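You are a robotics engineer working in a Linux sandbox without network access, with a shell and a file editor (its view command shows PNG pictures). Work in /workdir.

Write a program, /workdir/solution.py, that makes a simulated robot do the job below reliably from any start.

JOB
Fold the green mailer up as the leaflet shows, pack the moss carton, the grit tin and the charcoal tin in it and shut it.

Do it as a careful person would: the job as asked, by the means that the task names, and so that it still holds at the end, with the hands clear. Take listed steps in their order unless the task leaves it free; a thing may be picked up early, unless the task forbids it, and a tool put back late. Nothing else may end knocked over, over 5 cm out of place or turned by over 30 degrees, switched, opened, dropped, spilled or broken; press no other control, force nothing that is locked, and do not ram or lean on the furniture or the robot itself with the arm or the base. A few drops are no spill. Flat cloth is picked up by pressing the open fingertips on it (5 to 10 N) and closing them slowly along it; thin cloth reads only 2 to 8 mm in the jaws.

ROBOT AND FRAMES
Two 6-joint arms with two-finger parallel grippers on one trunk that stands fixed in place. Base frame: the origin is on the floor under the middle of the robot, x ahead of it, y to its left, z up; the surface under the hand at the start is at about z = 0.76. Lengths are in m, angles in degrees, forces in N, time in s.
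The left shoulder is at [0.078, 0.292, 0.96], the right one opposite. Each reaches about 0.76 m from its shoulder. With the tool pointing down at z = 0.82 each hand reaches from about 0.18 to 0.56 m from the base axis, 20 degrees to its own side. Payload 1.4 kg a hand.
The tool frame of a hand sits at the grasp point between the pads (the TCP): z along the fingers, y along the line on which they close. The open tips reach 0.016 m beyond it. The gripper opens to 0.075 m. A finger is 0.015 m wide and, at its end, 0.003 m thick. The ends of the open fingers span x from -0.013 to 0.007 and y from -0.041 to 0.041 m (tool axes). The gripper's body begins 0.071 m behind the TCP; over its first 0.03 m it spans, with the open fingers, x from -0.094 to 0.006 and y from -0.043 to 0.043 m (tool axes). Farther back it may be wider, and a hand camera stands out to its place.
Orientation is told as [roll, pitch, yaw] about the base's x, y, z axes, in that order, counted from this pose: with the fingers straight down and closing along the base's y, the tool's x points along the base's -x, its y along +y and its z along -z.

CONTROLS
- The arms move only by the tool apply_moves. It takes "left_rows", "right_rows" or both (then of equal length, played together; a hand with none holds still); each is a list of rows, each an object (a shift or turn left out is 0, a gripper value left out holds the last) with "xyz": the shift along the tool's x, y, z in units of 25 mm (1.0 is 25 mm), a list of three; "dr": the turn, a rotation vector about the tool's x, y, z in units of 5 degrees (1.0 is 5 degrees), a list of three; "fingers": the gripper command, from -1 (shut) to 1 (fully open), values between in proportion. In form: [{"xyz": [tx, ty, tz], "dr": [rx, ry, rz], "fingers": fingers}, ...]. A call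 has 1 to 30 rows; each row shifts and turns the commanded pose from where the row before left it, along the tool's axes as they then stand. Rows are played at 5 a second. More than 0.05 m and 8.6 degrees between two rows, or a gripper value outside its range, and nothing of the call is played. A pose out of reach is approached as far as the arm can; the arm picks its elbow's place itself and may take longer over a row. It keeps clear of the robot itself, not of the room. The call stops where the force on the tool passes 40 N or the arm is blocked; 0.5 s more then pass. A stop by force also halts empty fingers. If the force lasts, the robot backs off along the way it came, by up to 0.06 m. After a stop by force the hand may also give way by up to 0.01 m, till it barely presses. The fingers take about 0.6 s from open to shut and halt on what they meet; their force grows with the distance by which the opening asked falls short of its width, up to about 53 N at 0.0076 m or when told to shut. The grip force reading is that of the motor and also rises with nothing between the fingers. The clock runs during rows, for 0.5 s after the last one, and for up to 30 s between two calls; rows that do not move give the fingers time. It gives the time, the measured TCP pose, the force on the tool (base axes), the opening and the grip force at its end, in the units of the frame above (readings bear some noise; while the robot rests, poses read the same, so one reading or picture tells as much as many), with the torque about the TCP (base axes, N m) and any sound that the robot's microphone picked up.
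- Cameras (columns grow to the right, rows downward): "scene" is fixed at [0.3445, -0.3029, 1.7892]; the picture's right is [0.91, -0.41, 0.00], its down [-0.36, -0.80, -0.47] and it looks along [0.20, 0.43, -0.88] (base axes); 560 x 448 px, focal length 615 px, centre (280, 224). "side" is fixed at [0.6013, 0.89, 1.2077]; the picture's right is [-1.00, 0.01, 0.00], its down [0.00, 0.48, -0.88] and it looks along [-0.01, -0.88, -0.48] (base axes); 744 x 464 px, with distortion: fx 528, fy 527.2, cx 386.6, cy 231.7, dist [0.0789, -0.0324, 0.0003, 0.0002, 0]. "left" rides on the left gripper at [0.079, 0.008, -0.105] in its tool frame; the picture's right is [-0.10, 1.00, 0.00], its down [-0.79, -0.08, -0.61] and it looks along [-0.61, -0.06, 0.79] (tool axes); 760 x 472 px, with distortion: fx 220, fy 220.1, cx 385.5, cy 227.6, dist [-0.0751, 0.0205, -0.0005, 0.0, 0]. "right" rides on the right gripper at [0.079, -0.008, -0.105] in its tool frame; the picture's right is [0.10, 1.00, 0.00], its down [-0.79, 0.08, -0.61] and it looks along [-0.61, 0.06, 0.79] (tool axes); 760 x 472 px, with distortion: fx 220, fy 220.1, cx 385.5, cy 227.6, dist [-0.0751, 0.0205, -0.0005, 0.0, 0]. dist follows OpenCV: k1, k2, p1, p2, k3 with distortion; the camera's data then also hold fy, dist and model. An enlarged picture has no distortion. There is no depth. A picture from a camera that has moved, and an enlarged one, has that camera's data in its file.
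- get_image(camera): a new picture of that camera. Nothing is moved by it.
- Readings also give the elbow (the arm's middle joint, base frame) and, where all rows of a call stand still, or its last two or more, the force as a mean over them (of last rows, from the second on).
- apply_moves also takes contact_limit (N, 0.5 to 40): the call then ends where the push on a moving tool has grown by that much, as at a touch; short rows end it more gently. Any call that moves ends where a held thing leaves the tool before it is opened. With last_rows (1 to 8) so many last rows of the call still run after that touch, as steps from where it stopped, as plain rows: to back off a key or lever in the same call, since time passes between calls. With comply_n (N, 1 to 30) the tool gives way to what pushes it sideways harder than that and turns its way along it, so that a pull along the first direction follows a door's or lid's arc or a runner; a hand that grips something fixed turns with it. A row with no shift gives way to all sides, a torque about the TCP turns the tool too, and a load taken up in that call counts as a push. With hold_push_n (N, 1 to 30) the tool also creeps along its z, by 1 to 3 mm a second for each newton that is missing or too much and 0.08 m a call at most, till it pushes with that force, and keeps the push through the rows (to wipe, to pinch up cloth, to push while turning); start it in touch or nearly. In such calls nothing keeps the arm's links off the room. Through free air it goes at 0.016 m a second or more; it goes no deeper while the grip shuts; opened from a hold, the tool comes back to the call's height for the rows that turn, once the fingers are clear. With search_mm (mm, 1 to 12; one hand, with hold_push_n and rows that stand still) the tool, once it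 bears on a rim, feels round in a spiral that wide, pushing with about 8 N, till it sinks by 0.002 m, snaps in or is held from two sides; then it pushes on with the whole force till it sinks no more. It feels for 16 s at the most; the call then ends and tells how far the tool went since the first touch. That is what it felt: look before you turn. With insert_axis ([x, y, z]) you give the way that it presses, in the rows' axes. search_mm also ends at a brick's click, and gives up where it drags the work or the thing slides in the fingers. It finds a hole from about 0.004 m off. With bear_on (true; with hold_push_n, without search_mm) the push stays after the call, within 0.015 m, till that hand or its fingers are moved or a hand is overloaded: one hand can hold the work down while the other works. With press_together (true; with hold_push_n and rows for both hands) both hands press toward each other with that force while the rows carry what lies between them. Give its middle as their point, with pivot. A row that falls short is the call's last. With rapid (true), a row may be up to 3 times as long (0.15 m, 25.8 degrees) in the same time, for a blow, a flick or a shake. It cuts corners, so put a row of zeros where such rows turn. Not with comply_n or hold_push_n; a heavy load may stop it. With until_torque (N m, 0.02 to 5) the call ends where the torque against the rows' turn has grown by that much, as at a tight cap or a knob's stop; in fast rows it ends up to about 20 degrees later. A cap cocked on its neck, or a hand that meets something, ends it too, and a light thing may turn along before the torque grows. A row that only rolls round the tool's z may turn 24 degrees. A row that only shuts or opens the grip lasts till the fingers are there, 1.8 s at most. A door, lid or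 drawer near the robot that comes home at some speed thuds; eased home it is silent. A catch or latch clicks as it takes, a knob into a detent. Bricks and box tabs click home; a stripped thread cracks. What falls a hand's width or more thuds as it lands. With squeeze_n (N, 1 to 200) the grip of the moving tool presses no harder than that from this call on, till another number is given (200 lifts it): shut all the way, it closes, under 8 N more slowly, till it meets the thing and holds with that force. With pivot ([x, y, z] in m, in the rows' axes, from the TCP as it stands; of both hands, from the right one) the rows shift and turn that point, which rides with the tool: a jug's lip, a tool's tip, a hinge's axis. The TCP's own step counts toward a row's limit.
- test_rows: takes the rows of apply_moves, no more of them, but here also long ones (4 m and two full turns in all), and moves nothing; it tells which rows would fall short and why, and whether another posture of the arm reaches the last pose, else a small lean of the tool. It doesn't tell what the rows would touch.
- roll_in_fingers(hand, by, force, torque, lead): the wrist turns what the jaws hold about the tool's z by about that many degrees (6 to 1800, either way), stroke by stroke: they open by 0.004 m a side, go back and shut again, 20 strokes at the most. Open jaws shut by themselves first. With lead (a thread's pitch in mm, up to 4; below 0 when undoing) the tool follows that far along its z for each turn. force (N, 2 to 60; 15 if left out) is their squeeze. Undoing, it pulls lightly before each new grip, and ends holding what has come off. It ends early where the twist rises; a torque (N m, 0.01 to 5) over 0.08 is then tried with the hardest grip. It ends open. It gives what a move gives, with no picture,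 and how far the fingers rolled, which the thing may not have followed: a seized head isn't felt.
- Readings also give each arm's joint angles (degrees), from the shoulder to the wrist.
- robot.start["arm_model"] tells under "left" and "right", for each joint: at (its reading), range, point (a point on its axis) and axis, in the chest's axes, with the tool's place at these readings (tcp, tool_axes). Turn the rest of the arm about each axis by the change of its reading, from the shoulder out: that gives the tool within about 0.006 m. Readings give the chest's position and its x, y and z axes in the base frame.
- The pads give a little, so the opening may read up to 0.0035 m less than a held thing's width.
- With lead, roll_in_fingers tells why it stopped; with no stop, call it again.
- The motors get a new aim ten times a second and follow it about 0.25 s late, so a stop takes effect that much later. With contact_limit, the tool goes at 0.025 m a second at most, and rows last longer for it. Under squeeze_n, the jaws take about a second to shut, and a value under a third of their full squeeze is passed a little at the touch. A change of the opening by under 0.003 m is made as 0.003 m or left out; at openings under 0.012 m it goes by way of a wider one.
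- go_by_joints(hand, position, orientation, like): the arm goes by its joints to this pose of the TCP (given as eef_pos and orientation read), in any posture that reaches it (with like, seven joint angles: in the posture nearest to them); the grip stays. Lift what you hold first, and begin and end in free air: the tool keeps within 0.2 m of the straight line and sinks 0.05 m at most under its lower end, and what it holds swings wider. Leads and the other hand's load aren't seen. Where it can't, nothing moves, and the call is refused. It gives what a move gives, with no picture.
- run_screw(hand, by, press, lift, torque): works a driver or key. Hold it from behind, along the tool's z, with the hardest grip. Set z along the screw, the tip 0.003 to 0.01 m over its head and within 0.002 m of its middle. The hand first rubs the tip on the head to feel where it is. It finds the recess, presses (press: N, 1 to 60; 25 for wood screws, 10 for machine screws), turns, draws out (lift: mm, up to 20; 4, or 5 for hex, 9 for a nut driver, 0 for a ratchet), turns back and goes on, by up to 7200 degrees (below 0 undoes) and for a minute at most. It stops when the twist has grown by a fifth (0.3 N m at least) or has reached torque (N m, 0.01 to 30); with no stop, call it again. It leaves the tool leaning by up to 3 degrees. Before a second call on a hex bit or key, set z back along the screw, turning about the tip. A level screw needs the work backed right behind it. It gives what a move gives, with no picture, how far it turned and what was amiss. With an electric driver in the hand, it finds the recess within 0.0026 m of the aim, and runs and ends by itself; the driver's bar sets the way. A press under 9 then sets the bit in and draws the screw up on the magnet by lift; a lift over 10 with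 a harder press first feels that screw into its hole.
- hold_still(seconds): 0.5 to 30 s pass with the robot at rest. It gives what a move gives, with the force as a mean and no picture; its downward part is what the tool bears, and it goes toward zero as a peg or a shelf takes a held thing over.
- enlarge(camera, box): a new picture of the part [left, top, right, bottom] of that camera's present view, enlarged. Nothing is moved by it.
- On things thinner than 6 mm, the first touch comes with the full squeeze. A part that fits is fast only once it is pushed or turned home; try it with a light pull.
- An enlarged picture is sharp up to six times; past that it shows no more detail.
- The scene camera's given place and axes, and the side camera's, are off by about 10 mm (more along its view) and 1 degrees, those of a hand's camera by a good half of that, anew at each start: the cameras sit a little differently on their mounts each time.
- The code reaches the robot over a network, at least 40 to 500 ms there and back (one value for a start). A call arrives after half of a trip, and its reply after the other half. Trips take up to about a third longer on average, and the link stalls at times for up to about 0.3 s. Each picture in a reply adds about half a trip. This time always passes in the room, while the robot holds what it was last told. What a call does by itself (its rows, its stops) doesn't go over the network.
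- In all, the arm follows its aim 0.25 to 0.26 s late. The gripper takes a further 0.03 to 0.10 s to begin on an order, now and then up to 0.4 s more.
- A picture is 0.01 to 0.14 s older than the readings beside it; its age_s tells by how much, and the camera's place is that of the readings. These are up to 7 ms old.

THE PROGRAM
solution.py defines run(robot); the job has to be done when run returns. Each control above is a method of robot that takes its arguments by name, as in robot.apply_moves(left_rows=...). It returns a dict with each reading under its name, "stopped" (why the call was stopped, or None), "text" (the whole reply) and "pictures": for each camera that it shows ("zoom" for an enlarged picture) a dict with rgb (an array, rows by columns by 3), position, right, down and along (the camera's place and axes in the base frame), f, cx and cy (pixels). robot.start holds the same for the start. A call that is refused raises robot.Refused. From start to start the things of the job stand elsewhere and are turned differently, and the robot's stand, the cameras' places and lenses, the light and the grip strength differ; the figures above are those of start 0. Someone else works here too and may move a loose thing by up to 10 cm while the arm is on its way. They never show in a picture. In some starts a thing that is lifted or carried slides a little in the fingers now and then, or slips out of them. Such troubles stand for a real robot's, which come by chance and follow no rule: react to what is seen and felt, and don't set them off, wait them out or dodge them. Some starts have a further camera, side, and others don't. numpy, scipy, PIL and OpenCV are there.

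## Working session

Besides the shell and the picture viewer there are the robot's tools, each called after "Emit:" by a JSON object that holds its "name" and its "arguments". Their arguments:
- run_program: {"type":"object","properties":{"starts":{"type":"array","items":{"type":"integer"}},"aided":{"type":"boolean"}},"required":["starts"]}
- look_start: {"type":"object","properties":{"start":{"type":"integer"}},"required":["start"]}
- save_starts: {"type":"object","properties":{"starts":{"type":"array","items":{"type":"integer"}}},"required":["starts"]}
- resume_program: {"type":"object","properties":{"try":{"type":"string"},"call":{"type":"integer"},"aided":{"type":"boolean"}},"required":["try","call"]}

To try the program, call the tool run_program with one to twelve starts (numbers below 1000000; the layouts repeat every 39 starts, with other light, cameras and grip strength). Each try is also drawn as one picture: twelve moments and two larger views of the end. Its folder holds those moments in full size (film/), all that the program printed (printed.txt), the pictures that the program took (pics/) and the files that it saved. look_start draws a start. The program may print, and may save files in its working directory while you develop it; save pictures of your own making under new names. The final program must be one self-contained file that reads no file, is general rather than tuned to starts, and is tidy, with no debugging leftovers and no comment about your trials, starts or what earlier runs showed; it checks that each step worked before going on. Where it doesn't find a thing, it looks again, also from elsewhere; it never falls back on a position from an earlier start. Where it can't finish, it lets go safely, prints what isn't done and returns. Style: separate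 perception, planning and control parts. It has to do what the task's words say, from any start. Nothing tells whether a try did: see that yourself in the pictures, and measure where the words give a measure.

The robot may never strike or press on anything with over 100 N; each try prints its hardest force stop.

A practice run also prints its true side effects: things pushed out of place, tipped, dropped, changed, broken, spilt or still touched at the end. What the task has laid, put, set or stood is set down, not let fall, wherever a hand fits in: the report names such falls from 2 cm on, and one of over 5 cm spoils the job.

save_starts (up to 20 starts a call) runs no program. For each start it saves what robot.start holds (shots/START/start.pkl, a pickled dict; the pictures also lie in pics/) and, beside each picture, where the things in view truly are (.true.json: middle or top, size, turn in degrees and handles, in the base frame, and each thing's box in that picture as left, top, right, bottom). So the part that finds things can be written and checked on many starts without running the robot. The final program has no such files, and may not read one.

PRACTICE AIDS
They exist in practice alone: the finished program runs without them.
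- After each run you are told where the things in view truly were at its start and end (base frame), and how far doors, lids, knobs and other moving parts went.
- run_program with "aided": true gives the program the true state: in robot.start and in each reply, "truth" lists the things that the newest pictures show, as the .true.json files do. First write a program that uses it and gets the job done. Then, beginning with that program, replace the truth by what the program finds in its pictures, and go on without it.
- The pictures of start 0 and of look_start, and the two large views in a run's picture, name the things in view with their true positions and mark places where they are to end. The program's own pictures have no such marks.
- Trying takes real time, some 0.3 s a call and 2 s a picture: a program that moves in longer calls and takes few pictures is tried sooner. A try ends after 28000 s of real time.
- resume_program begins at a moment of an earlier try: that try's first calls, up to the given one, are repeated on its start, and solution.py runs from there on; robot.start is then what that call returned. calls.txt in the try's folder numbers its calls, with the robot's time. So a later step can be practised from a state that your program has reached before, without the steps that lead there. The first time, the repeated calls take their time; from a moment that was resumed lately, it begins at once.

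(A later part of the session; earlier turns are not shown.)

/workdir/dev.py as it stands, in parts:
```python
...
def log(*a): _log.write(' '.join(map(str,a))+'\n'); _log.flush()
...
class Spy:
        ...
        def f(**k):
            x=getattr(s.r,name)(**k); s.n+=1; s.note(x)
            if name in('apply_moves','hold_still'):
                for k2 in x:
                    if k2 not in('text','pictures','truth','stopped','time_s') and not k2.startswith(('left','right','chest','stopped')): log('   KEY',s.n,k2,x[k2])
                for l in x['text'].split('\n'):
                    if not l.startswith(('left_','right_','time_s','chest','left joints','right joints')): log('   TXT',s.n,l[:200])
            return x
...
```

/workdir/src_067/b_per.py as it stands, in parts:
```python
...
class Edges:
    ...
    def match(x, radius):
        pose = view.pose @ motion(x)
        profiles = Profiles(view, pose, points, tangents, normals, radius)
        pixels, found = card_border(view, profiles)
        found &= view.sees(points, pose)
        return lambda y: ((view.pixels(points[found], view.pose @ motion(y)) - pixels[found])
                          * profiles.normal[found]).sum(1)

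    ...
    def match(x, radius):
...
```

```bash
cd /workdir; ls runs | tail -15; cat ed.py; cat lg; cat dev.py
```

```text
066_start58
066_start59
066_start60
067_start39
067_start41
067_start42
067_start45
067_start46
067_start47
067_start48
067_start50
067_start52
067_start53
067_start56
067_start61
import sys
def sub(f,a,b,n=1):
    f='/workdir/'+(f if '/' in f or f in('dev.py','fake.py') else 'src/'+f); s=open(f).read()
    assert s.count(a)>=1,('missing',a[:70]); assert n==0 or s.count(a)==n,('count',s.count(a),a[:70]); open(f,'w').write(s.replace(a,b))
def cut(f,a,b,new):
    f='/workdir/'+(f if f in('dev.py','fake.py') else 'src/'+f); s=open(f).read(); i=s.index(a); j=s.index(b,i+1) if b else len(s); open(f,'w').write(s[:i]+new+s[j:])
#!/bin/bash
# ./lg RUN FROM_CALL TO_CALL
python3 - "$@" <<'P'
import sys,glob,re
f=glob.glob(f'/workdir/runs/{sys.argv[1]}/log.txt')[0]; a,b=int(sys.argv[2]),int(sys.argv[3]); n=0; last=''
for l in open(f):
    if 'TXT' in l or 'KEY' in l or 'VAR' in l: continue
    m=re.match(r'\s*(?:STOP |FAILED |RECOVER )?(\d+) ',l+' ') or re.search(r'^== .* (\d+) \d+s',l)
    if m: n=int(m.group(1))
    if not a<=n<=b: continue
    l=re.sub(r'\(the readings are from after.*?now the mea\w*| real \d+|stopped in |the force on the tool passed its limit|, *-?0\.0(?=,)','',l.strip()); l=re.sub(r' +',' ',l).replace('[ ','[').replace('. ]',']').replace(' ]',']')
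    l=re.sub(r'(err|P) \[([^\]]*)\]',lambda m:m.group(1)[0]+'['+' '.join('%.0f'%float(x) if m.group(1)=='err' or abs(float(x))>5 else '%.1f'%float(x) for x in m.group(2).split())+']',l).replace('-0 ','0 ').replace('-0]','0]')
    l=re.sub(r" B \[[^]]*\]","",l)
    if l.startswith('FAILED'): l=re.sub(r"Bump\(.*? \[","Bump [",l)
    if 'LOOK' in l:
        k=re.sub(r'.*mv[01] ','',l) if re.search(r'mv[01]\b',l) else l
        if k==last or re.search(r'mv0$',l): continue
        last=k
    print(l[:170])
P


# ---- dev hooks ----
import pickle,io,base64,zlib,traceback,time
np.set_printoptions(suppress=True,linewidth=220,precision=1)
_log=open('log.txt','a')
def log(*a): _log.write(' '.join(map(str,a))+'\n'); _log.flush()
SHORT={'front wall':'front','back wall':'back','lid':'lid','tuck flap':'tuck'}
for _h in SIDE:
    for _a,_b in (('front ear',)*2,('back ear',)*2,('outer wall','outer'),('wall top','top'),('inner wall','inner'),('lid wing','wing')): SHORT[f'{_h} {_a}']=f'{_h} {_b}'
def ab(n): return ''.join(w[0] for w in n.split()) if ' ' in n else n[:2].upper()
def show(A): return ' '.join(('%s=%.1f' if n in('lid','back') and A.get('lid',0)>70 or n[-3:] in('ter','top','ner') and A.get(n.split()[0]+' inner',0)>85 else '%s=%.0f')%(ab(n),a) for n,a in A.items() if abs(a)>=1.5)
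class Spy:
    def __init__(s,r,n=0): s.r=r; s.n=n; s.start=r.start; s.Refused=r.Refused; s.truth={}; s.t=0; s.pic=None; s.note(r.start)
    def note(s,x):
        for t in x.get('truth',[]): s.truth[t['name']]=t
        s.t=x.get('time_s',s.t)
        if x.get('pictures'): s.pic=list(x['pictures'].values())[0]
    def __getattr__(s,name):
        def f(**k):
            x=getattr(s.r,name)(**k); s.n+=1; s.note(x)
            if name in('apply_moves','hold_still'):
                for k2 in x:
                    if k2 not in('text','pictures','truth','stopped','time_s') and not k2.startswith(('left','right','chest','stopped')): log('   KEY',s.n,k2,x[k2])
                for l in x['text'].split('\n'):
                    if not l.startswith(('left_','right_','time_s','chest','left joints','right joints')): log('   TXT',s.n,l[:200])
            return x
        return f
class Pk(pickle.Pickler):
    def persistent_id(s,o):
        if isinstance(o,Spy): return '@robot'
        if isinstance(o,type) and globals().get(o.__name__) is o: return o.__name__
class Un(pickle.Unpickler):
    def persistent_load(s,p): return s.robot if p=='@robot' else globals()[p]
FAILS=[]; DONE=[]
_send=Hands.send
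def send(s,**k):
    r=_send(s,**k)
    if r: log('   STOP',s.robot.n,r[:150],*[(h[0],np.round(s.reading[h+'_wrist_force']).tolist(),s.push[h].round().tolist()) for h in SIDE])
    return r
Hands.send=send
_anchor=Hands.anchor
def anchor(s,h,p):
    d=difference(s.aim[h],s.read_pose(h)); _anchor(s,h,p); log('   anchor',s.robot.n,h[0],d[:3]*1000,d[3:],s.reading['stopped'] or '')
Hands.anchor=anchor
_follow=Hands.follow
def follow(s,*st,**k):
    try: _follow(s,*st,**k)
    finally:
        for x in st:
            w=x.ways[-1]; B=inverse((w.mailer or JOB.mailer).pose); fn=[f.name for f in traceback.extract_stack()][-3:-1]
            tr=''
            if PEEK and (fn[-1] in PEEK or fn[-1]=='run' and fn[-2] in PEEK):
                s.robot.truth={}; JOB.close_up(JOB.mailer.at(20,0,50),80); m,miss,t=JOB.true_mailer()
                tr='| box %s %.0f %s'%((B@m.pose)[:2,3]*1000,yaw_of(B@m.pose),show({n:a for n,a in m.angles.items() if ab(n) not in miss and not any(n in side_parts(h) for h in JOB.latched)}))
            log('   %d %s %s'%(s.robot.n,fn[-1],x.hand[0]),np.round(carry(B,w.place)*1000).astype(int),'err',rotate(B,s.tip(x.hand,w.point)-carry(x.poses[-1],w.point))*1000,'P',rotate(B,s.force(x.hand,w.point)),'op %.1f'%(1000*s.width(x.hand)),tr)
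Hands.follow=follow
_sight=sight_mailer
def sight_mailer(views,expected,spreads,ranges):
    r=_sight(views,expected,spreads,ranges); m,miss,t=JOB.true_mailer()
    pickle.dump(dict(call=JOB.hands.robot.n,views=[(v.tag,v.pose,v.blockers) for v in views],truth=(m.pose,m.angles),expected=(expected.pose,expected.angles),got=(r.mailer.pose,r.mailer.angles),spreads=spreads,ranges=ranges,missing=miss),open('looks.pkl','ab'))
    return r
_view=Hands.view
def view(s,c,box=None):
    v=_view(s,c,box); v.tag=(s.robot.n,c if box is None else 'zoom'); return v
Hands.view=view
_locate=locate_good
def locate_good(views,name,pose,room,mailer):
    p,q=_locate(views,name,pose,room,mailer); t=JOB.hands.robot.truth.get(name); I=inverse(mailer.pose)
    log('    good',name[:4],len(views),'q%.2f'%q,np.round(carry(I,p[:3,3])[:2]*1000),'%.0f'%wrap(yaw_of(I@p),180),*(['err',(p[:2,3]-carry(JOB.gauge,t['centre'])[:2])*1000,'%.0f'%wrap(yaw_of(p)-t['yaw'],180),'z%.0f'%(1000*(t['foot_top_z'][0]-TABLE)),t['tilt']] if t else []))
    return p,q
class DevJob(Job):
    gauge=np.eye(4)
    def true_mailer(s):
        R=s.hands.robot; t=R.truth.get('green mailer')
        pose=s.gauge@on_table(*t['centre'][:2],t['yaw']+90) if t else s.mailer.pose
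        A={SHORT[n[13:]]:t['now'] for n,t in R.truth.items() if n[13:] in SHORT and 'now' in t}
        return Mailer(pose,s.mailer.angles|A),[ab(n) for n in s.mailer.angles if n not in A],t
    def survey(s):
        R=s.hands.robot; Job.survey(s); t=R.truth.get('green mailer')
        if t: s.gauge=s.mailer.pose@inverse(on_table(*t['centre'][:2],t['yaw']+90)); log('  gauge',difference(on_table(*t['centre'][:2],t['yaw']+90),s.mailer.pose)*[1e3,1e3,1e3,1,1,1],'table %.3f %.3f'%(s.room.front,s.room.left))
    def look(s,*a):
        R=s.hands.robot; R.truth={}; e=s.mailer
        try: s.last=0; s.last=Job.look(s,*a)
        finally:
            m,miss,t=s.true_mailer(); d=difference(m.pose,s.mailer.pose); A=s.mailer.angles
            E=' '.join('%s=%.0f%s'%(ab(n),A[n],'?' if ab(n) in miss else '(%.0f)'%m.angles[n] if abs(m.angles[n]-A[n])>3 else '') for n in A if (abs(A[n])>3 or abs(m.angles[n])>3) and not(any(n in side_parts(h) for h in s.latched) and abs(m.angles[n]-A[n])<4))
            log('%d %.0fs LOOK ag%.2f'%(R.n,R.t,s.last),np.round(s.mailer.pose[:2,3]*1000).astype(int),'%.0f'%yaw_of(s.mailer.pose),'e%.1f/%.1f'%(norm(d[:2])*1000,d[5]) if t else 'e?','mv%.0f'%(s.mailer.distance(e.pose)*1000),'TILT%s'%t['tilt'] if t and t['tilt'] else '',E)
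    def recover(s): log('  RECOVER',s.hands.robot.n); Job.recover(s)
    def attempt(s,step):
        R=s.hands.robot; s.hands.reading={k:v for k,v in s.hands.reading.items() if k not in('pictures','truth')}
        if R.t>LIMIT or step.goal.startswith(LAST) or len(FAILS)>6 or DONE.count(step.goal)>4: raise Over
        DONE.append(step.goal)
        if CKPT:
            V=s.views; s.views=[]; k=vars(s.scene).copy()
            for n in('excess','greenness','light'): setattr(s.scene,n,None)
            s.scene.rgb=np.zeros(s.scene.rgb.shape,bool)
            with open(f'ck_{R.n}.pkl','wb') as f: Pk(f).dump((s,R.n))
            vars(s.scene).update(k); s.views=V
        log('==',step.goal,R.n,'%.0fs'%R.t,'real %.0f'%(time.time()-T0)); act=step.action
        def action():
            try: act()
            except Trouble as e: FAILS.append(e); log('FAILED',R.n,repr(e)[:160],[f.name for f in traceback.extract_tb(e.__traceback__)][1:]); raise
        return Job.attempt(s,step._replace(action=action))
_Job=Job
def run(robot):
    global JOB,T0,print
    spy=Spy(robot); T0=time.time(); print=lambda *a:None
    if CHECK:
        u=Un(io.BytesIO(zlib.decompress(base64.b64decode(CHECK)))); u.robot=spy; JOB,spy.n=u.load(); JOB.hands.reading=robot.start
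    else: JOB=DevJob(spy)
    try: JOB.work(); JOB.release(); log('DONE',spy.n,'%.0fs'%spy.t,'real %.0f'%(time.time()-T0))
    except Over: log('OVER',spy.n,'%.0fs'%spy.t,'real %.0f'%(time.time()-T0))
    except Exception as e: log('GAVE UP',repr(e) if isinstance(e,Trouble) else traceback.format_exc()[-900:])
```

```bash
cd /workdir; for s in 50 41 47 53; do n=$(grep -m1 "== shut" runs/067_start$s/log.txt | awk '{print $5}'); echo "--- $s from $n"; ./lg 067_start$s $n $((n+45)) | cut -c1-175 | head -24; done
```

```text
--- 50 from 541
541 841s LOOK ag0.86 [426 65] -1 e1.2/-0.7 mv0 FR=89 BA=91? LI=-4? TU=53? lw=89 rw=90?
== shut the lid 541 841s
543 let_go r [-57 -20 37] e[0 0 2] P[-0.1 0.4 -0.8] op 2.4
545 let_go r [-58 -20 87] e[-2 -2 -5] P[-0.4 -0.8 0.2] op 32.3
549 856s LOOK ag0.83 [427 65] -1 e2.2/-0.9 mv1 FR=88 BA=93? LI=-6(-2) TU=54 lw=89 rw=91
553 861s LOOK ag0.88 [426 65] -1 e1.3/-0.8 mv1 FR=89? BA=92 LI=-5(-2) TU=53 lw=89 rw=91
555 run r [6 -35 173] e[5 -3 6] P[-0.5 0.5 -3.0] op 46.2 | box [-2.2 -0.5] 1 FR=89 BA=91 LI=12 TU=74 lw=88 rw=89
557 run r [1 -35 160] e[-5 -6 9] P[1.3 2.4 -6] op 46.6 | box [2.9 -3.1] 1 FR=89 BA=91 LI=25 TU=90 lw=88 rw=89
559 run r [-24 -35 134] e[-6 -7 -10] P[0.6 0.2 -2.8] op 46.6 | box [19.7 4.3] 9 FR=89 BA=91 LI=59 TU=68 lw=88 rw=89
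561 run r [-36 -35 112] e[-4 -10 -16] P[0.1 -0.6 -1.2] op 46.2 | box [18.8 3.7] 9 FR=89 BA=91 LI=67 TU=64 lw=89 rw=89
563 run r [-41 -35 95] e[-3 -14 -18] P[0.2 -0.4 -0.6] op 46.2 | box [20. 0.6] 9 FR=89 BA=91 LI=68 TU=64 lw=89 rw=89
565 run r [-44 -35 80] e[0 -18 -19] P[0.0 -0.1 0.1] op 49.3 | box [21.6 -3.6] 9 FR=89 BA=91.2 LI=73.7 TU=64 lw=89 rw=89
567 run r [-46 -35 65] e[8 -14 -8] P[1.3 1.5 -2.9] op 54.2 | box [31.9 -1.9] 8 FR=89 BA=91.2 LI=73.5 TU=64 lw=89 rw=89
569 run r [-46 -35 65] e[11 -10 -5] P[0.2 0.2 -1.4] op 54.2 | box [38.1 2.5] 8 FR=89 BA=91.2 LI=75.2 TU=63 lw=89 rw=89
571 run r [-15 -35 74] e[-1 -2 3] P[-1.3 -1.0 -0.9] op 60.4 | box [24.6 12.9] 5 FR=90 BA=91.2 LI=85.9 TU=46 rw=89
573 shut r [-15 -35 64] e[0 -1 10] P[1.6 2.0 -17] op 62.9 | box [25.6 13] 5 FR=91 BA=91.0 LI=87.4 TU=28 rw=89
575 shut r [-15 -35 104] e[2 1 -2] P[-1.1 -1.6 1.8] op 63.2 | box [25.6 13] 5 FR=91 BA=91.1 LI=71.3 TU=41 lw=89 rw=89
579 893s LOOK ag0.92 [454 77] 4 e1.9/-0.4 mv38 FR=89 BA=93? LI=53 TU=41 lw=89 rw=91?
== shut the lid 579 893s
583 900s LOOK ag0.91 [454 76] 4 e1.6/-0.4 mv0 FR=90 BA=93? LI=53 TU=41 lw=89 rw=90
585 run r [-62 -35 81] e[8 -2 1] P[-0.1 -0.1 2.1] op 61.0 | box [19.5 5.2] 7 FR=91 BA=91 LI=69 TU=59 lw=89 rw=89
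--- 41 from 486
486 815s LOOK ag0.68 [416 24] -2 e1.2/-0.6 mv1 FR=91 BA=90? TU=55? lw=88 rw=89?
== shut the lid 486 815s
488 let_go r [-56 -20 37] e[1 3 0] P[-0.6 -1.8 1.0] op 2.2
490 let_go r [-56 -20 87] e[-3 0 -4] P[-0.3 -1.3 1.0] op 32.2
494 831s LOOK ag0.71 [417 24] -2 e0.1/-0.6 mv1 FR=90? BA=91? TU=56 lw=92(88) rw=90
498 836s LOOK ag0.71 [417 24] -2 e0.4/-0.2 mv1 FR=91? BA=91 TU=55 lw=93(88) rw=90
500 run r [5 -10 172] e[4 2 4] P[-0.1 0.5 -4.0] op 46.2 | box [0. 0.1] 1 FR=90 BA=91 LI=10 TU=87 lw=88 rw=89
502 run r [0 -10 158] e[1 1 1] P[0.4 0.3 -4.3] op 46.5 | box [4.1 1.8] 1 FR=90 BA=91 LI=9 TU=113 lw=88 rw=89
504 run r [-20 -10 136] e[10 2 2] P[-1.5 -1.0 -2.9] op 43.4 | box [1.1 1.2] 1 FR=90 BA=91 LI=17 TU=125 lw=88 rw=89
506 run r [-32 -10 114] e[17 2 5] P[-1.5 -0.1 -4.4] op 44.0 | box [10.4 1.8] 1 FR=90 BA=91 LI=32 TU=127 lw=88 rw=89
508 run r [-38 -10 98] e[18 4 7] P[-1.5 -1.0 -3.0] op 45.1 | box [15.8 2.4] 0 FR=90 BA=91 LI=46 TU=125 lw=88 rw=89
510 run r [-42 -10 83] e[16 3 10] P[0.4 0.4 -5.0] op 48.4 | box [15.8 2.4] 0 FR=90 BA=91 LI=54 TU=120 lw=88 rw=89
512 run r [-44 -10 68] e[17 4 12] P[1.3 0.6 -5.0] op 51.8 | box [19.2 4.5] 0 FR=90 BA=91 LI=66 TU=116 lw=89 rw=89
514 run r [-13 -10 76] e[5 2 2] P[-2.5 -1.7 0.6] op 63.3 | box [-3.1 0.9] -1 FR=89 BA=91.2 LI=83.4 TU=96 lw=89 rw=89
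516 shut r [-13 -10 67] e[7 1 4] P[-1.7 -1.1 -12] op 63.3 | box [-3.1 0.9] -1 FR=89 BA=91.2 LI=91.3 TU=88 lw=89 rw=89
518 shut r [-13 -10 107] e[-1 -1 -3] P[-0.7 -1.0 2.4] op 63.3 | box [-3.1 0.9] -1 FR=89 BA=91.2 LI=91.2 TU=88 rw=89
522 870s LOOK ag0.79 [413 26] -4 e1.6/-0.3 mv8 FR=91? BA=94? LI=91? TU=85? lw=92(89) rw=90
DONE 522 870s
--- 47 from 531
531 870s LOOK ag0.66 [422 -58] 0 e1.7/0.3 mv1 FR=89 BA=92? LI=-4? TU=52? lw=90 rw=89?
== shut the lid 531 870s
533 let_go r [-58 -20 37] e[0 -1 2] P[0.5 1.4 -1.5] op 2.4
535 let_go r [-59 -20 87] e[-1 -2 -4] P[0.2 1.1 -0.9] op 32.4
539 887s LOOK ag0.65 [425 -59] 0 e3.9/0.6 mv3 FR=88 BA=93? LI=-4(-1) TU=55 lw=92(89) rw=90
543 892s LOOK ag0.76 [423 -58] 0 e2.7/0.4 mv2 FR=89? BA=92 LI=-4 TU=54 lw=95(89) rw=90
545 run r [4 -10 172] e[1 -2 2] P[0.5 1.1 -3.9] op 46.3 | box [-3.9 0.1] -1 FR=89 BA=90 LI=9 TU=91 lw=89 rw=89
547 run r [0 -10 159] e[0 -2 3] P[0.8 1.3 -4.8] op 46.3 | box [-3.9 0.1] -1 FR=89 BA=91 LI=8 TU=108 lw=89 rw=89
549 run r [-24 -10 134] e[12 -2 1] P[-0.5 1.6 -5] op 45.8 | box [-4. -1.9] -1 FR=89 BA=91 LI=15 TU=129 lw=89 rw=89
551 run r [-35 -10 112] e[21 -2 3] P[-1.6 0.6 -4.1] op 46.3 | box [7.9 -2] -1 FR=89 BA=91 LI=29 TU=130 lw=89 rw=88
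553 run r [-41 -10 95] e[26 -1 8] P[-1.3 0.6 -4.6] op 46.3 | box [16.3 -1.6] -1 FR=89 BA=91 LI=40 TU=129 lw=89 rw=88
555 run r [-44 -10 80] e[26 1 11] P[-0.9 0.2 -4.2] op 49.9 | box [21.3 -0.4] -1 FR=89 BA=91 LI=52 TU=125 lw=89 rw=88
557 run r [-46 -10 65] e[26 3 16] P[0.8 1.3 -4.8] op 53.3 | box [22. 1.2] -1 FR=89 BA=91 LI=58 TU=124 lw=89 rw=88
559 run r [-46 -10 65] e[25 3 16] P[1.4 1.7 -6] op 53.3 | box [19.7 2.6] -1 FR=89 BA=91 LI=62 TU=125 lw=89 rw=88
561 run r [-15 -10 74] e[10 1 5] P[-1.3 0.1 -3.0] op 62.9 | box [-5.9 0.2] -2 FR=89 BA=91.2 LI=79.9 TU=98 lw=89 rw=89
563 shut r [-15 -10 65] e[10 1 4] P[0.1 0.5 -13] op 62.9 | box [-5.9 0.2] -2 FR=89 BA=91.2 LI=91.3 TU=88 lw=89 rw=89
565 shut r [-15 -10 105] e[0 -3 -4] P[-0.4 -0.1 1.0] op 62.9 | box [-5.9 0.2] -2 FR=89 BA=91.2 LI=91.2 TU=88 rw=89
569 924s LOOK ag0.75 [421 -59] -1 e2.4/0.8 mv5 FR=88 BA=94 LI=87(91) TU=91 lw=92? rw=90
DONE 569 924s
--- 53 from 491
491 924s LOOK ag0.61 [422 -57] 0 e1.4/0.1 mv2 FR=88 BA=92? LI=-4? TU=55? lw=87 rw=93?
== shut the lid 491 924s
anchor 493 l [0.6 -3.5 5.6] [0.3 0.4 0.3]
494 let_go r [-58 -20 37] e[-1 -1 2] P[0.6 1.9 -2.2] op 2.2
496 let_go r [-60 -20 87] e[-2 -2 -2] P[0.1 0.8 -0.8] op 32.3
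500 942s LOOK ag0.74 [426 -58] 0 e4.7/1.0 mv4 FR=87 BA=93? LI=-4(-1) TU=54 lw=88 rw=93
504 949s LOOK ag0.78 [426 -58] 0 e4.8/1.0 mv0 FR=86? BA=93(90) LI=-4(-1) TU=53 lw=87 rw=93
506 run r [3 -10 172] e[0 -4 2] P[0.3 1.1 -4.0] op 46.4 | box [-4.7 -0.4] -1 FR=89 BA=90 LI=8 TU=94 lw=89 rw=91
508 run r [-2 -10 158] e[-2 -7 1] P[0.5 1.2 -3.7] op 46.4 | box [-5.2 -4.2] -1 FR=89 BA=91 LI=12 TU=112 lw=89 rw=91
510 run r [-25 -10 133] e[9 -7 0] P[-0.8 1.6 -4.9] op 45.8 | box [-10.1 -6.6] -1 FR=89 BA=91 LI=13 TU=130 lw=89 rw=91
512 run r [-36 -10 111] e[18 -6 4] P[-1.3 1.5 -4.7] op 46.1 | box [1.8 -6.3] -1 FR=89 BA=91 LI=27 TU=131 lw=89 rw=91
514 run r [-41 -10 95] e[25 -4 10] P[-0.2 2.3 -7] op 46.1 | box [10.7 -5.1] -1 FR=90 BA=91 LI=37 TU=131 lw=89 rw=90
516 run r [-45 -10 79] e[28 -2 15] P[0.4 2.4 -7] op 49.6 | box [17.4 -3.8] -1 FR=90 BA=91 LI=48 TU=129 lw=89 rw=90
518 run r [-46 -10 64] e[27 2 20] P[2.0 2.7 -8] op 55.0 | box [18.9 0] -1 FR=90 BA=91 LI=56 TU=126 lw=89 rw=90
520 run r [-46 -10 64] e[27 4 20] P[0.7 1.3 -6] op 55.0 | box [17. 3.2] -1 FR=90 BA=91 LI=58 TU=127 lw=89 rw=90
522 run r [-15 -10 73] e[12 2 13] P[-1.6 0.0 -3.1] op 61.8 | box [-11.7 1.7] -1 FR=90 BA=91.2 LI=70.4 TU=104 lw=89 rw=90
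524 shut r [-16 -10 64] e[9 0 6] P[0.2 0.7 -15] op 61.4 | box [-12.7 1.7] -1 FR=89 BA=91.2 LI=91.1 TU=88 lw=89 rw=89
526 shut r [-16 -10 104] e[-1 -2 -3] P[0.0 0.1 -0.2] op 61.4 | box [-12.7 1.7] -1 FR=89 BA=91.2 LI=91.2 TU=88 rw=89
530 988s LOOK ag0.84 [418 -56] 0 e4.4/0.7 mv9 FR=87 BA=94? LI=88(91) TU=91 lw=88? rw=93(89)
DONE 530 988s
```

```bash
cd /workdir; for s in 39 42 41; do n=$(grep -m1 "== pack the moss" runs/067_start$s/log.txt | awk '{print $6}'); m=$(grep -m1 "== bend the tuck" runs/067_start$s/log.txt | awk '{print $6}'); echo "--- $s from $n"; ./lg 067_start$s $n $m | grep -v "pick_up\|LOOK" | cut -c1-150 | head -44; done
```

```text
--- 39 from 351
== pack the moss carton 351 597s
good moss 1 q0.75 [155. -203.] 83 e[2 -3] 0 z6 0
356 pack r [153 -201 63] e[-1 0 -5] P[-0.5 -0.7 1.5] op 44.8
361 put_down r [4 -34 13] e[0 0 3] P[0.4 0.1 -0.3] op 44.8
362 run r [4 -34 13] e[0 0 3] P[0.4 0.1 -0.3] op 44.8
363 run r [4 -34 13] e[0 2 6] P[0.6 0.1 -0.8] op 44.8
364 run r [4 -34 13] e[3 4 8] P[1.2 0.4 -2.1] op 44.8
365 run r [4 -34 10] e[2 2 6] P[0.2 0.1 -2.3] op 44.8
367 put_down r [4 -34 90] e[-1 -2 -6] P[-1.0 -0.4 2.2] op 51.1
good moss 4 q0.93 [9. -35.] 0 e[1 -1] -1 z3 0
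good char 4 q0.70 [234. -207.] 0 e[0 -2] -90 z6 0
good grit 4 q0.66 [70. -193.] -88 e[0 -1] 1 z6 0
== pack the grit tin 373 635s
good grit 1 q0.49 [71. -194.] -89 e[1 -2] 0 z6 0
378 pack r [70 -193 63] e[-2 -5 -6] P[0.3 0.8 -0.6] op 41.8
383 put_down r [4 27 13] e[-2 -3 -1] P[-0.3 -0.1 1.5] op 41.8
384 run r [4 1 13] e[-2 1 -2] P[-0.5 -0.5 1.3] op 41.8
385 run r [4 1 10] e[-2 1 1] P[0.2 -0.1 -1.7] op 41.8
387 put_down r [4 1 90] e[-2 -2 -7] P[-1.3 -0.8 3.2] op 47.0
good char 4 q0.70 [235. -207.] 0 e[1 -2] -90 z6 0
good moss 4 q0.92 [11. -58.] 7 e[1 -5] 0 z3 0
good grit 4 q0.55 [1. -0.] 2 e[-1 -1] 0 z3 0
== pack the charcoal tin 393 672s
good char 1 q0.61 [230. -208.] 0 e[-4 -2] -90 z6 0
398 pack r [235 -207 63] e[-3 -2 -8] P[-0.6 -0.2 1.3] op 50.0
403 put_down r [10 55 13] e[2 -2 8] P[-0.4 -0.1 0.7] op 50.0
404 run r [10 45 13] e[2 8 8] P[-0.0 -0.5 -1.1] op 50.0
405 run r [10 45 13] e[5 14 15] P[-0.7 -1.4 -0.8] op 50.0
406 run r [10 45 13] e[9 20 22] P[-0.5 -1.4 -2.0] op 50.0
407 run r [10 45 10] e[3 5 10] P[-2.2 -2.3 1.3] op 50.0
409 put_down r [10 45 90] e[-2 -3 -7] P[-1.4 -1.2 3.1] op 55.9
good moss 4 q0.91 [11. -62.] 4 e[1 -5] 0 z3 0
good char 4 q0.57 [16. 49.] 0 e[2 -1] 84 z3 0
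good grit 4 q0.69 [2. -17.] 1 e[0 -6] 2 z3 0
== bend the tuck flap 415 724s
--- 42 from 344
== pack the moss carton 344 687s
good moss 1 q0.86 [42. -265.] -37 e[-1 2] 0 z6 0
349 pack r [44 -266 63] e[0 -1 -3] P[-0.4 0.3 1.1] op 44.9
356 put_down r [4 -34 13] e[2 0 2] P[0.0 0.1 0.0] op 44.9
357 run r [4 -34 13] e[2 0 2] P[0.0 0.1 0.1] op 44.9
358 run r [4 -34 10] e[1 -1 2] P[0.2 0.2 -1.8] op 44.9
360 put_down r [4 -34 90] e[0 -2 -5] P[-0.8 -0.1 2.2] op 51.0
good moss 4 q0.91 [8. -39.] -1 e[1 0] -1 z3 0
good grit 4 q0.65 [-5. -331.] -32 e[0 1] -2 z6 0
good char 4 q0.45 [90. -198.] -1 e[2 -1] 30 z6 0
== pack the grit tin 368 727s
good grit 1 q0.61 [-7. -331.] -29 e[-2 1] 1 z6 0
373 pack r [-5 -331 63] e[-3 -2 -5] P[-1.2 0.8 3.6] op 42.2
380 put_down r [4 27 13] e[1 -3 0] P[-0.1 0.3 0.7] op 42.2
381 run r [4 1 13] e[1 3 -2] P[0.1 -0.2 -0.6] op 41.8
382 run r [4 1 13] e[1 1 -3] P[-0.3 -0.2 0.3] op 41.8
383 run r [4 1 10] e[0 -1 2] P[0.1 0.1 -1.5] op 41.8
385 put_down r [4 1 90] e[0 -2 -5] P[-0.6 -0.1 1.6] op 46.9
good moss 4 q0.89 [11. -57.] 7 e[1 -3] 0 z3 0
good char 4 q0.44 [91. -198.] -1 e[2 -1] 30 z6 0
good grit 4 q0.47 [3. -5.] 3 e[0 -4] 1 z3 0
== pack the charcoal tin 393 773s
good char 1 q0.56 [89. -199.] -1 e[0 -2] 30 z6 0
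398 pack r [91 -198 63] e[-1 -1 -5] P[-0.1 0.1 0.3] op 50.0
405 put_down r [10 55 13] e[0 0 5] P[0.7 0.6 -1.6] op 50.0
406 run r [10 45 13] e[2 9 4] P[0.2 -0.6 -1.3] op 50.0
407 run r [10 45 13] e[4 13 8] P[0.3 -0.6 -2.1] op 50.0
408 run r [10 45 13] e[7 15 12] P[0.1 -0.8 -2.3] op 50.0
409 run r [10 45 10] e[2 3 6] P[-1.1 -1.2 0.2] op 50.0
411 put_down r [10 45 90] e[-1 0 -5] P[-0.3 -0.3 1.1] op 56.1
good moss 4 q0.92 [10. -67.] 2 e[1 -7] -1 z3 0
good char 4 q0.57 [10. 46.] 1 e[1 0] 83 z3 0
good grit 4 q0.62 [1. -20.] 4 e[0 -5] 3 z3 0
== bend the tuck flap 419 823s
--- 41 from 332
== pack the moss carton 332 589s
good moss 1 q0.89 [69. -297.] -55 e[-2 2] 3 z6 0
337 pack r [71 -297 63] e[-3 0 -4] P[-0.3 0.2 2.2] op 44.8
342 put_down r [4 -34 13] e[-3 1 2] P[0.4 -0.2 -0.2] op 44.8
343 run r [4 -34 13] e[-3 1 2] P[0.4 -0.2 -0.2] op 44.8
344 run r [4 -34 13] e[-4 0 1] P[0.6 -0.0 -0.5] op 44.8
345 run r [4 -34 10] e[-2 0 2] P[0.7 0.2 -2.6] op 44.8
347 put_down r [4 -34 90] e[-2 0 -3] P[-0.1 -0.1 0.9] op 51.0
good moss 4 q0.94 [6. -35.] 1 e[0 2] 2 z3 0
good char 4 q0.59 [6. -348.] 1 e[-1 2] 51 z6 0
good grit 4 q0.41 [137. -245.] -48 e[0 2] 1 z6 0
== pack the grit tin 353 623s
good grit 1 q0.55 [132. -244.] -46 e[-4 4] 4 z6 0
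358 pack r [137 -245 63] e[-4 0 -7] P[-0.4 0.2 1.3] op 42.0
363 put_down r [4 27 13] e[-2 0 0] P[1.0 0.3 -0.8] op 41.7
364 run r [4 1 13] e[-2 4 -1] P[0.7 -0.3 -1.1] op 41.7
365 run r [4 1 13] e[-3 4 -3] P[1.1 -0.3 -1.7] op 41.7
366 run r [4 1 10] e[-2 1 2] P[0.1 -0.3 -1.6] op 41.7
368 put_down r [4 1 90] e[-2 -2 -4] P[-0.9 -0.4 2.3] op 46.8
good moss 4 q0.88 [9. -51.] 8 e[0 1] 2 z3 0
good char 4 q0.59 [5. -347.] 0 e[-1 2] 51 z6 0
good grit 4 q0.57 [8. -4.] 3 e[0 -4] 3 z3 0
== pack the charcoal tin 374 660s
good char 1 q0.44 [5. -348.] 0 e[-1 1] 51 z6 0
379 pack r [5 -347 63] e[-4 2 -4] P[-2.1 -0.0 4.9] op 50.1
384 put_down r [10 55 13] e[1 3 9] P[1.0 0.8 -2.7] op 49.8
385 run r [10 45 13] e[3 14 9] P[0.5 -0.6 -2.1] op 49.8
386 run r [10 45 13] e[8 18 13] P[-0.2 -1.2 -1.9] op 49.8
387 run r [10 45 13] e[12 23 21] P[-0.7 -1.7 -2.2] op 50.1
388 run r [10 45 10] e[2 6 8] P[-0.0 -0.3 -2.4] op 49.8
390 put_down r [10 45 90] e[-3 0 -7] P[-0.4 -0.6 1.6] op 56.0
good char 4 q0.75 [11. 53.] 2 e[0 2] 16 z3 0
good moss 4 q0.87 [7. -55.] 8 e[0 0] 3 z3 0
good grit 4 q0.63 [7. -11.] -1 e[1 -4] 1 z3 0
== bend the tuck flap 396 697s
```

```bash
cd /workdir; for d in runs/06[5-7]_start*; do python3 - $d <<'P'
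import sys,re
L=[l for l in open(sys.argv[1]+'/log.txt') if 'TXT' not in l and 'KEY' not in l]
i=[k for k,l in enumerate(L) if l.startswith('== shut')]
if i:
    R=[l for l in L[i[0]:] if re.match(r'\s+\d+ run ',l)][:3]
    lk=[l for l in L[i[0]:] if 'LOOK' in l][0]
    o=[]
    for l in R:
        m=re.search(r'run (\w) \[(.*?)\] err \[(.*?)\] P \[(.*?)\]',l); f=lambda s:' '.join('%.0f'%float(x) for x in s.split())
        o.append('%s v%s e[%s] Pz%.1f %s'%(m[1],m[2].split()[1],f(m[3]),float(m[4].split()[2]),' '.join(re.findall(r'(?:LI|TU)=\S+',l))))
    print(sys.argv[1][5:],' '.join(re.findall(r'(?:LI)=\S+',lk)),' | '.join(o))
P
done
```

```text
065_start11  
065_start15  
065_start20  r v-55 e[3 -0 3] Pz-1.3  | r v-55 e[7 0 6] Pz-4.7  | r v-55 e[10 0 9] Pz-6.8 
066_start40 LI=-5(-1) r v-10 e[-1 -2 2] Pz-3.6 LI=7 TU=91 | r v-10 e[-0 -2 2] Pz-4.4 LI=11 TU=107 | r v-10 e[11 -1 4] Pz-3.9 LI=14 TU=125
066_start43 LI=-4(-0) r v-10 e[2 -0 3] Pz-3.4 LI=9 TU=91 | r v-10 e[1 -1 3] Pz-4.7 LI=6 TU=111 | r v-10 e[13 0 2] Pz-4.5 LI=15 TU=128
066_start44 LI=-3 l v35 e[0 2 0] Pz-5.1 LI=8 TU=93 | l v35 e[0 2 -0] Pz-5.0 LI=12 TU=112 | l v35 e[9 0 2] Pz-5.7 LI=15 TU=124
066_start45 LI=-3(0) r v-35 e[2 -0 2] Pz-4.6 LI=8 TU=94 | r v-35 e[3 -0 3] Pz-5.1 LI=13 TU=109 | r v-35 e[10 1 10] Pz-7.8 LI=20 TU=115
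066_start54 LI=-5(-1) r v-35 e[4 0 4] Pz-2.1 LI=12 TU=84 | r v-35 e[-1 2 3] Pz-1.3 LI=8 TU=108 | r v-35 e[11 3 3] Pz-3.5 LI=15 TU=128
066_start58 LI=-3 r v-35 e[-2 -1 -0] Pz-1.2 LI=8 TU=96 | r v-35 e[-1 -1 0] Pz-2.3 LI=11 TU=110 | r v-35 e[11 0 3] Pz-1.5 LI=16 TU=125
066_start59 LI=-10? r v-10 e[0 -2 2] Pz-3.4 LI=5 TU=90 | r v-10 e[-0 -2 3] Pz-5.6 LI=10 TU=105 | r v-10 e[11 -3 4] Pz-5.2 LI=16 TU=124
066_start60 LI=-9? r v-35 e[1 -1 1] Pz-2.9 LI=5 TU=94 | r v-35 e[-0 -2 1] Pz-5.2 LI=10 TU=107 | r v-35 e[12 -0 0] Pz-3.3 LI=16 TU=127
067_start39 LI=-3(0) l v10 e[-1 1 -0] Pz-2.4 LI=9 TU=94 | l v10 e[-0 1 -0] Pz-2.7 LI=12 TU=108 | l v10 e[13 0 5] Pz-5.0 LI=18 TU=121
067_start41  r v-10 e[4 2 4] Pz-4.0 LI=10 TU=87 | r v-10 e[1 1 1] Pz-4.3 LI=9 TU=113 | r v-10 e[10 2 2] Pz-2.9 LI=17 TU=125
067_start42 LI=-6(-3) r v-35 e[4 -2 4] Pz-5.1 LI=9 TU=84 | r v-35 e[-1 -2 3] Pz-4.8 LI=6 TU=111 | r v-35 e[10 -2 2] Pz-5.7 LI=14 TU=128
067_start45 LI=-5(-1) l v10 e[0 1 0] Pz-2.4 LI=8 TU=93 | l v10 e[-0 0 1] Pz-4.2 LI=12 TU=108 | l v10 e[6 -0 3] Pz-7.6 LI=21 TU=119
067_start46  r v-10 e[-0 -2 0] Pz-3.3 LI=9 TU=94 | r v-10 e[0 -2 0] Pz-4.1 LI=6 TU=111 | r v-10 e[10 -1 3] Pz-4.3 LI=16 TU=124
067_start47 LI=-4(-1) r v-10 e[1 -2 2] Pz-3.9 LI=9 TU=91 | r v-10 e[-0 -2 3] Pz-4.8 LI=8 TU=108 | r v-10 e[12 -2 1] Pz-5.4 LI=15 TU=129
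067_start48 LI=-4? r v-35 e[1 -2 -0] Pz-5.3 LI=7 TU=94 | r v-35 e[1 -2 1] Pz-6.1 LI=11 TU=109 | r v-35 e[12 -0 2] Pz-6.2 LI=16 TU=124
067_start50 LI=-6(-2) r v-35 e[5 -3 6] Pz-3.0 LI=12 TU=74 | r v-35 e[-5 -6 9] Pz-5.7 LI=25 TU=90 | r v-35 e[-6 -7 -10] Pz-2.8 LI=59 TU=68
067_start52 LI=-4 r v-35 e[3 -2 4] Pz-2.6 LI=11 TU=84 | r v-35 e[-1 -2 2] Pz-3.9 LI=8 TU=110 | r v-35 e[10 -0 3] Pz-3.7 LI=16 TU=127
067_start53 LI=-4(-1) r v-10 e[-0 -4 2] Pz-4.0 LI=8 TU=94 | r v-10 e[-2 -7 1] Pz-3.7 LI=12 TU=112 | r v-10 e[9 -7 0] Pz-4.9 LI=13 TU=130
067_start56  r v-10 e[2 -1 4] Pz-3.3 LI=11 TU=88 | r v-10 e[1 -2 3] Pz-4.8 LI=8 TU=111 | r v-10 e[10 -1 3] Pz-5.8 LI=16 TU=125
067_start61 LI=-8(-4) r v-35 e[-1 -2 0] Pz-4.4 LI=6 TU=93 | r v-35 e[-2 -2 1] Pz-4.2 LI=11 TU=109 | r v-35 e[12 -1 2] Pz-4.4 LI=16 TU=125
```

```bash
cd /workdir; ls runs/067_start50 | grep -v "^ck_" | head -20; ls runs/067_start50/pics | wc -l; ls runs/067_start50/pics | tail -4; ls runs/067_start50/film; sed -n '1,6p;553,558p' runs/067_start50/calls.txt | cut -c1-420; cat runs/067_start50/printed.txt | head
```

```text
calls.txt
film
film.png
log.txt
looks.pkl
pics
printed.txt
solution.py
670
711_left.json
711_left.png
712_right.json
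712_right.png
00_0s.png
01_33s.png
02_68s.png
03_113s.png
04_165s.png
05_238s.png
06_343s.png
07_487s.png
08_640s.png
09_736s.png
10_865s.png
11_1009s.png
1 3.4 s apply_moves
2 4.1 s go_by_joints
3 6.7 s apply_moves
4 7.5 s go_by_joints
5 7.5 s get_image
6 12.2 s apply_moves
553 861.4 s get_image
554 865.1 s apply_moves
555 865.2 s enlarge
556 866.8 s apply_moves
557 866.9 s enlarge
558 868.9 s apply_moves
```

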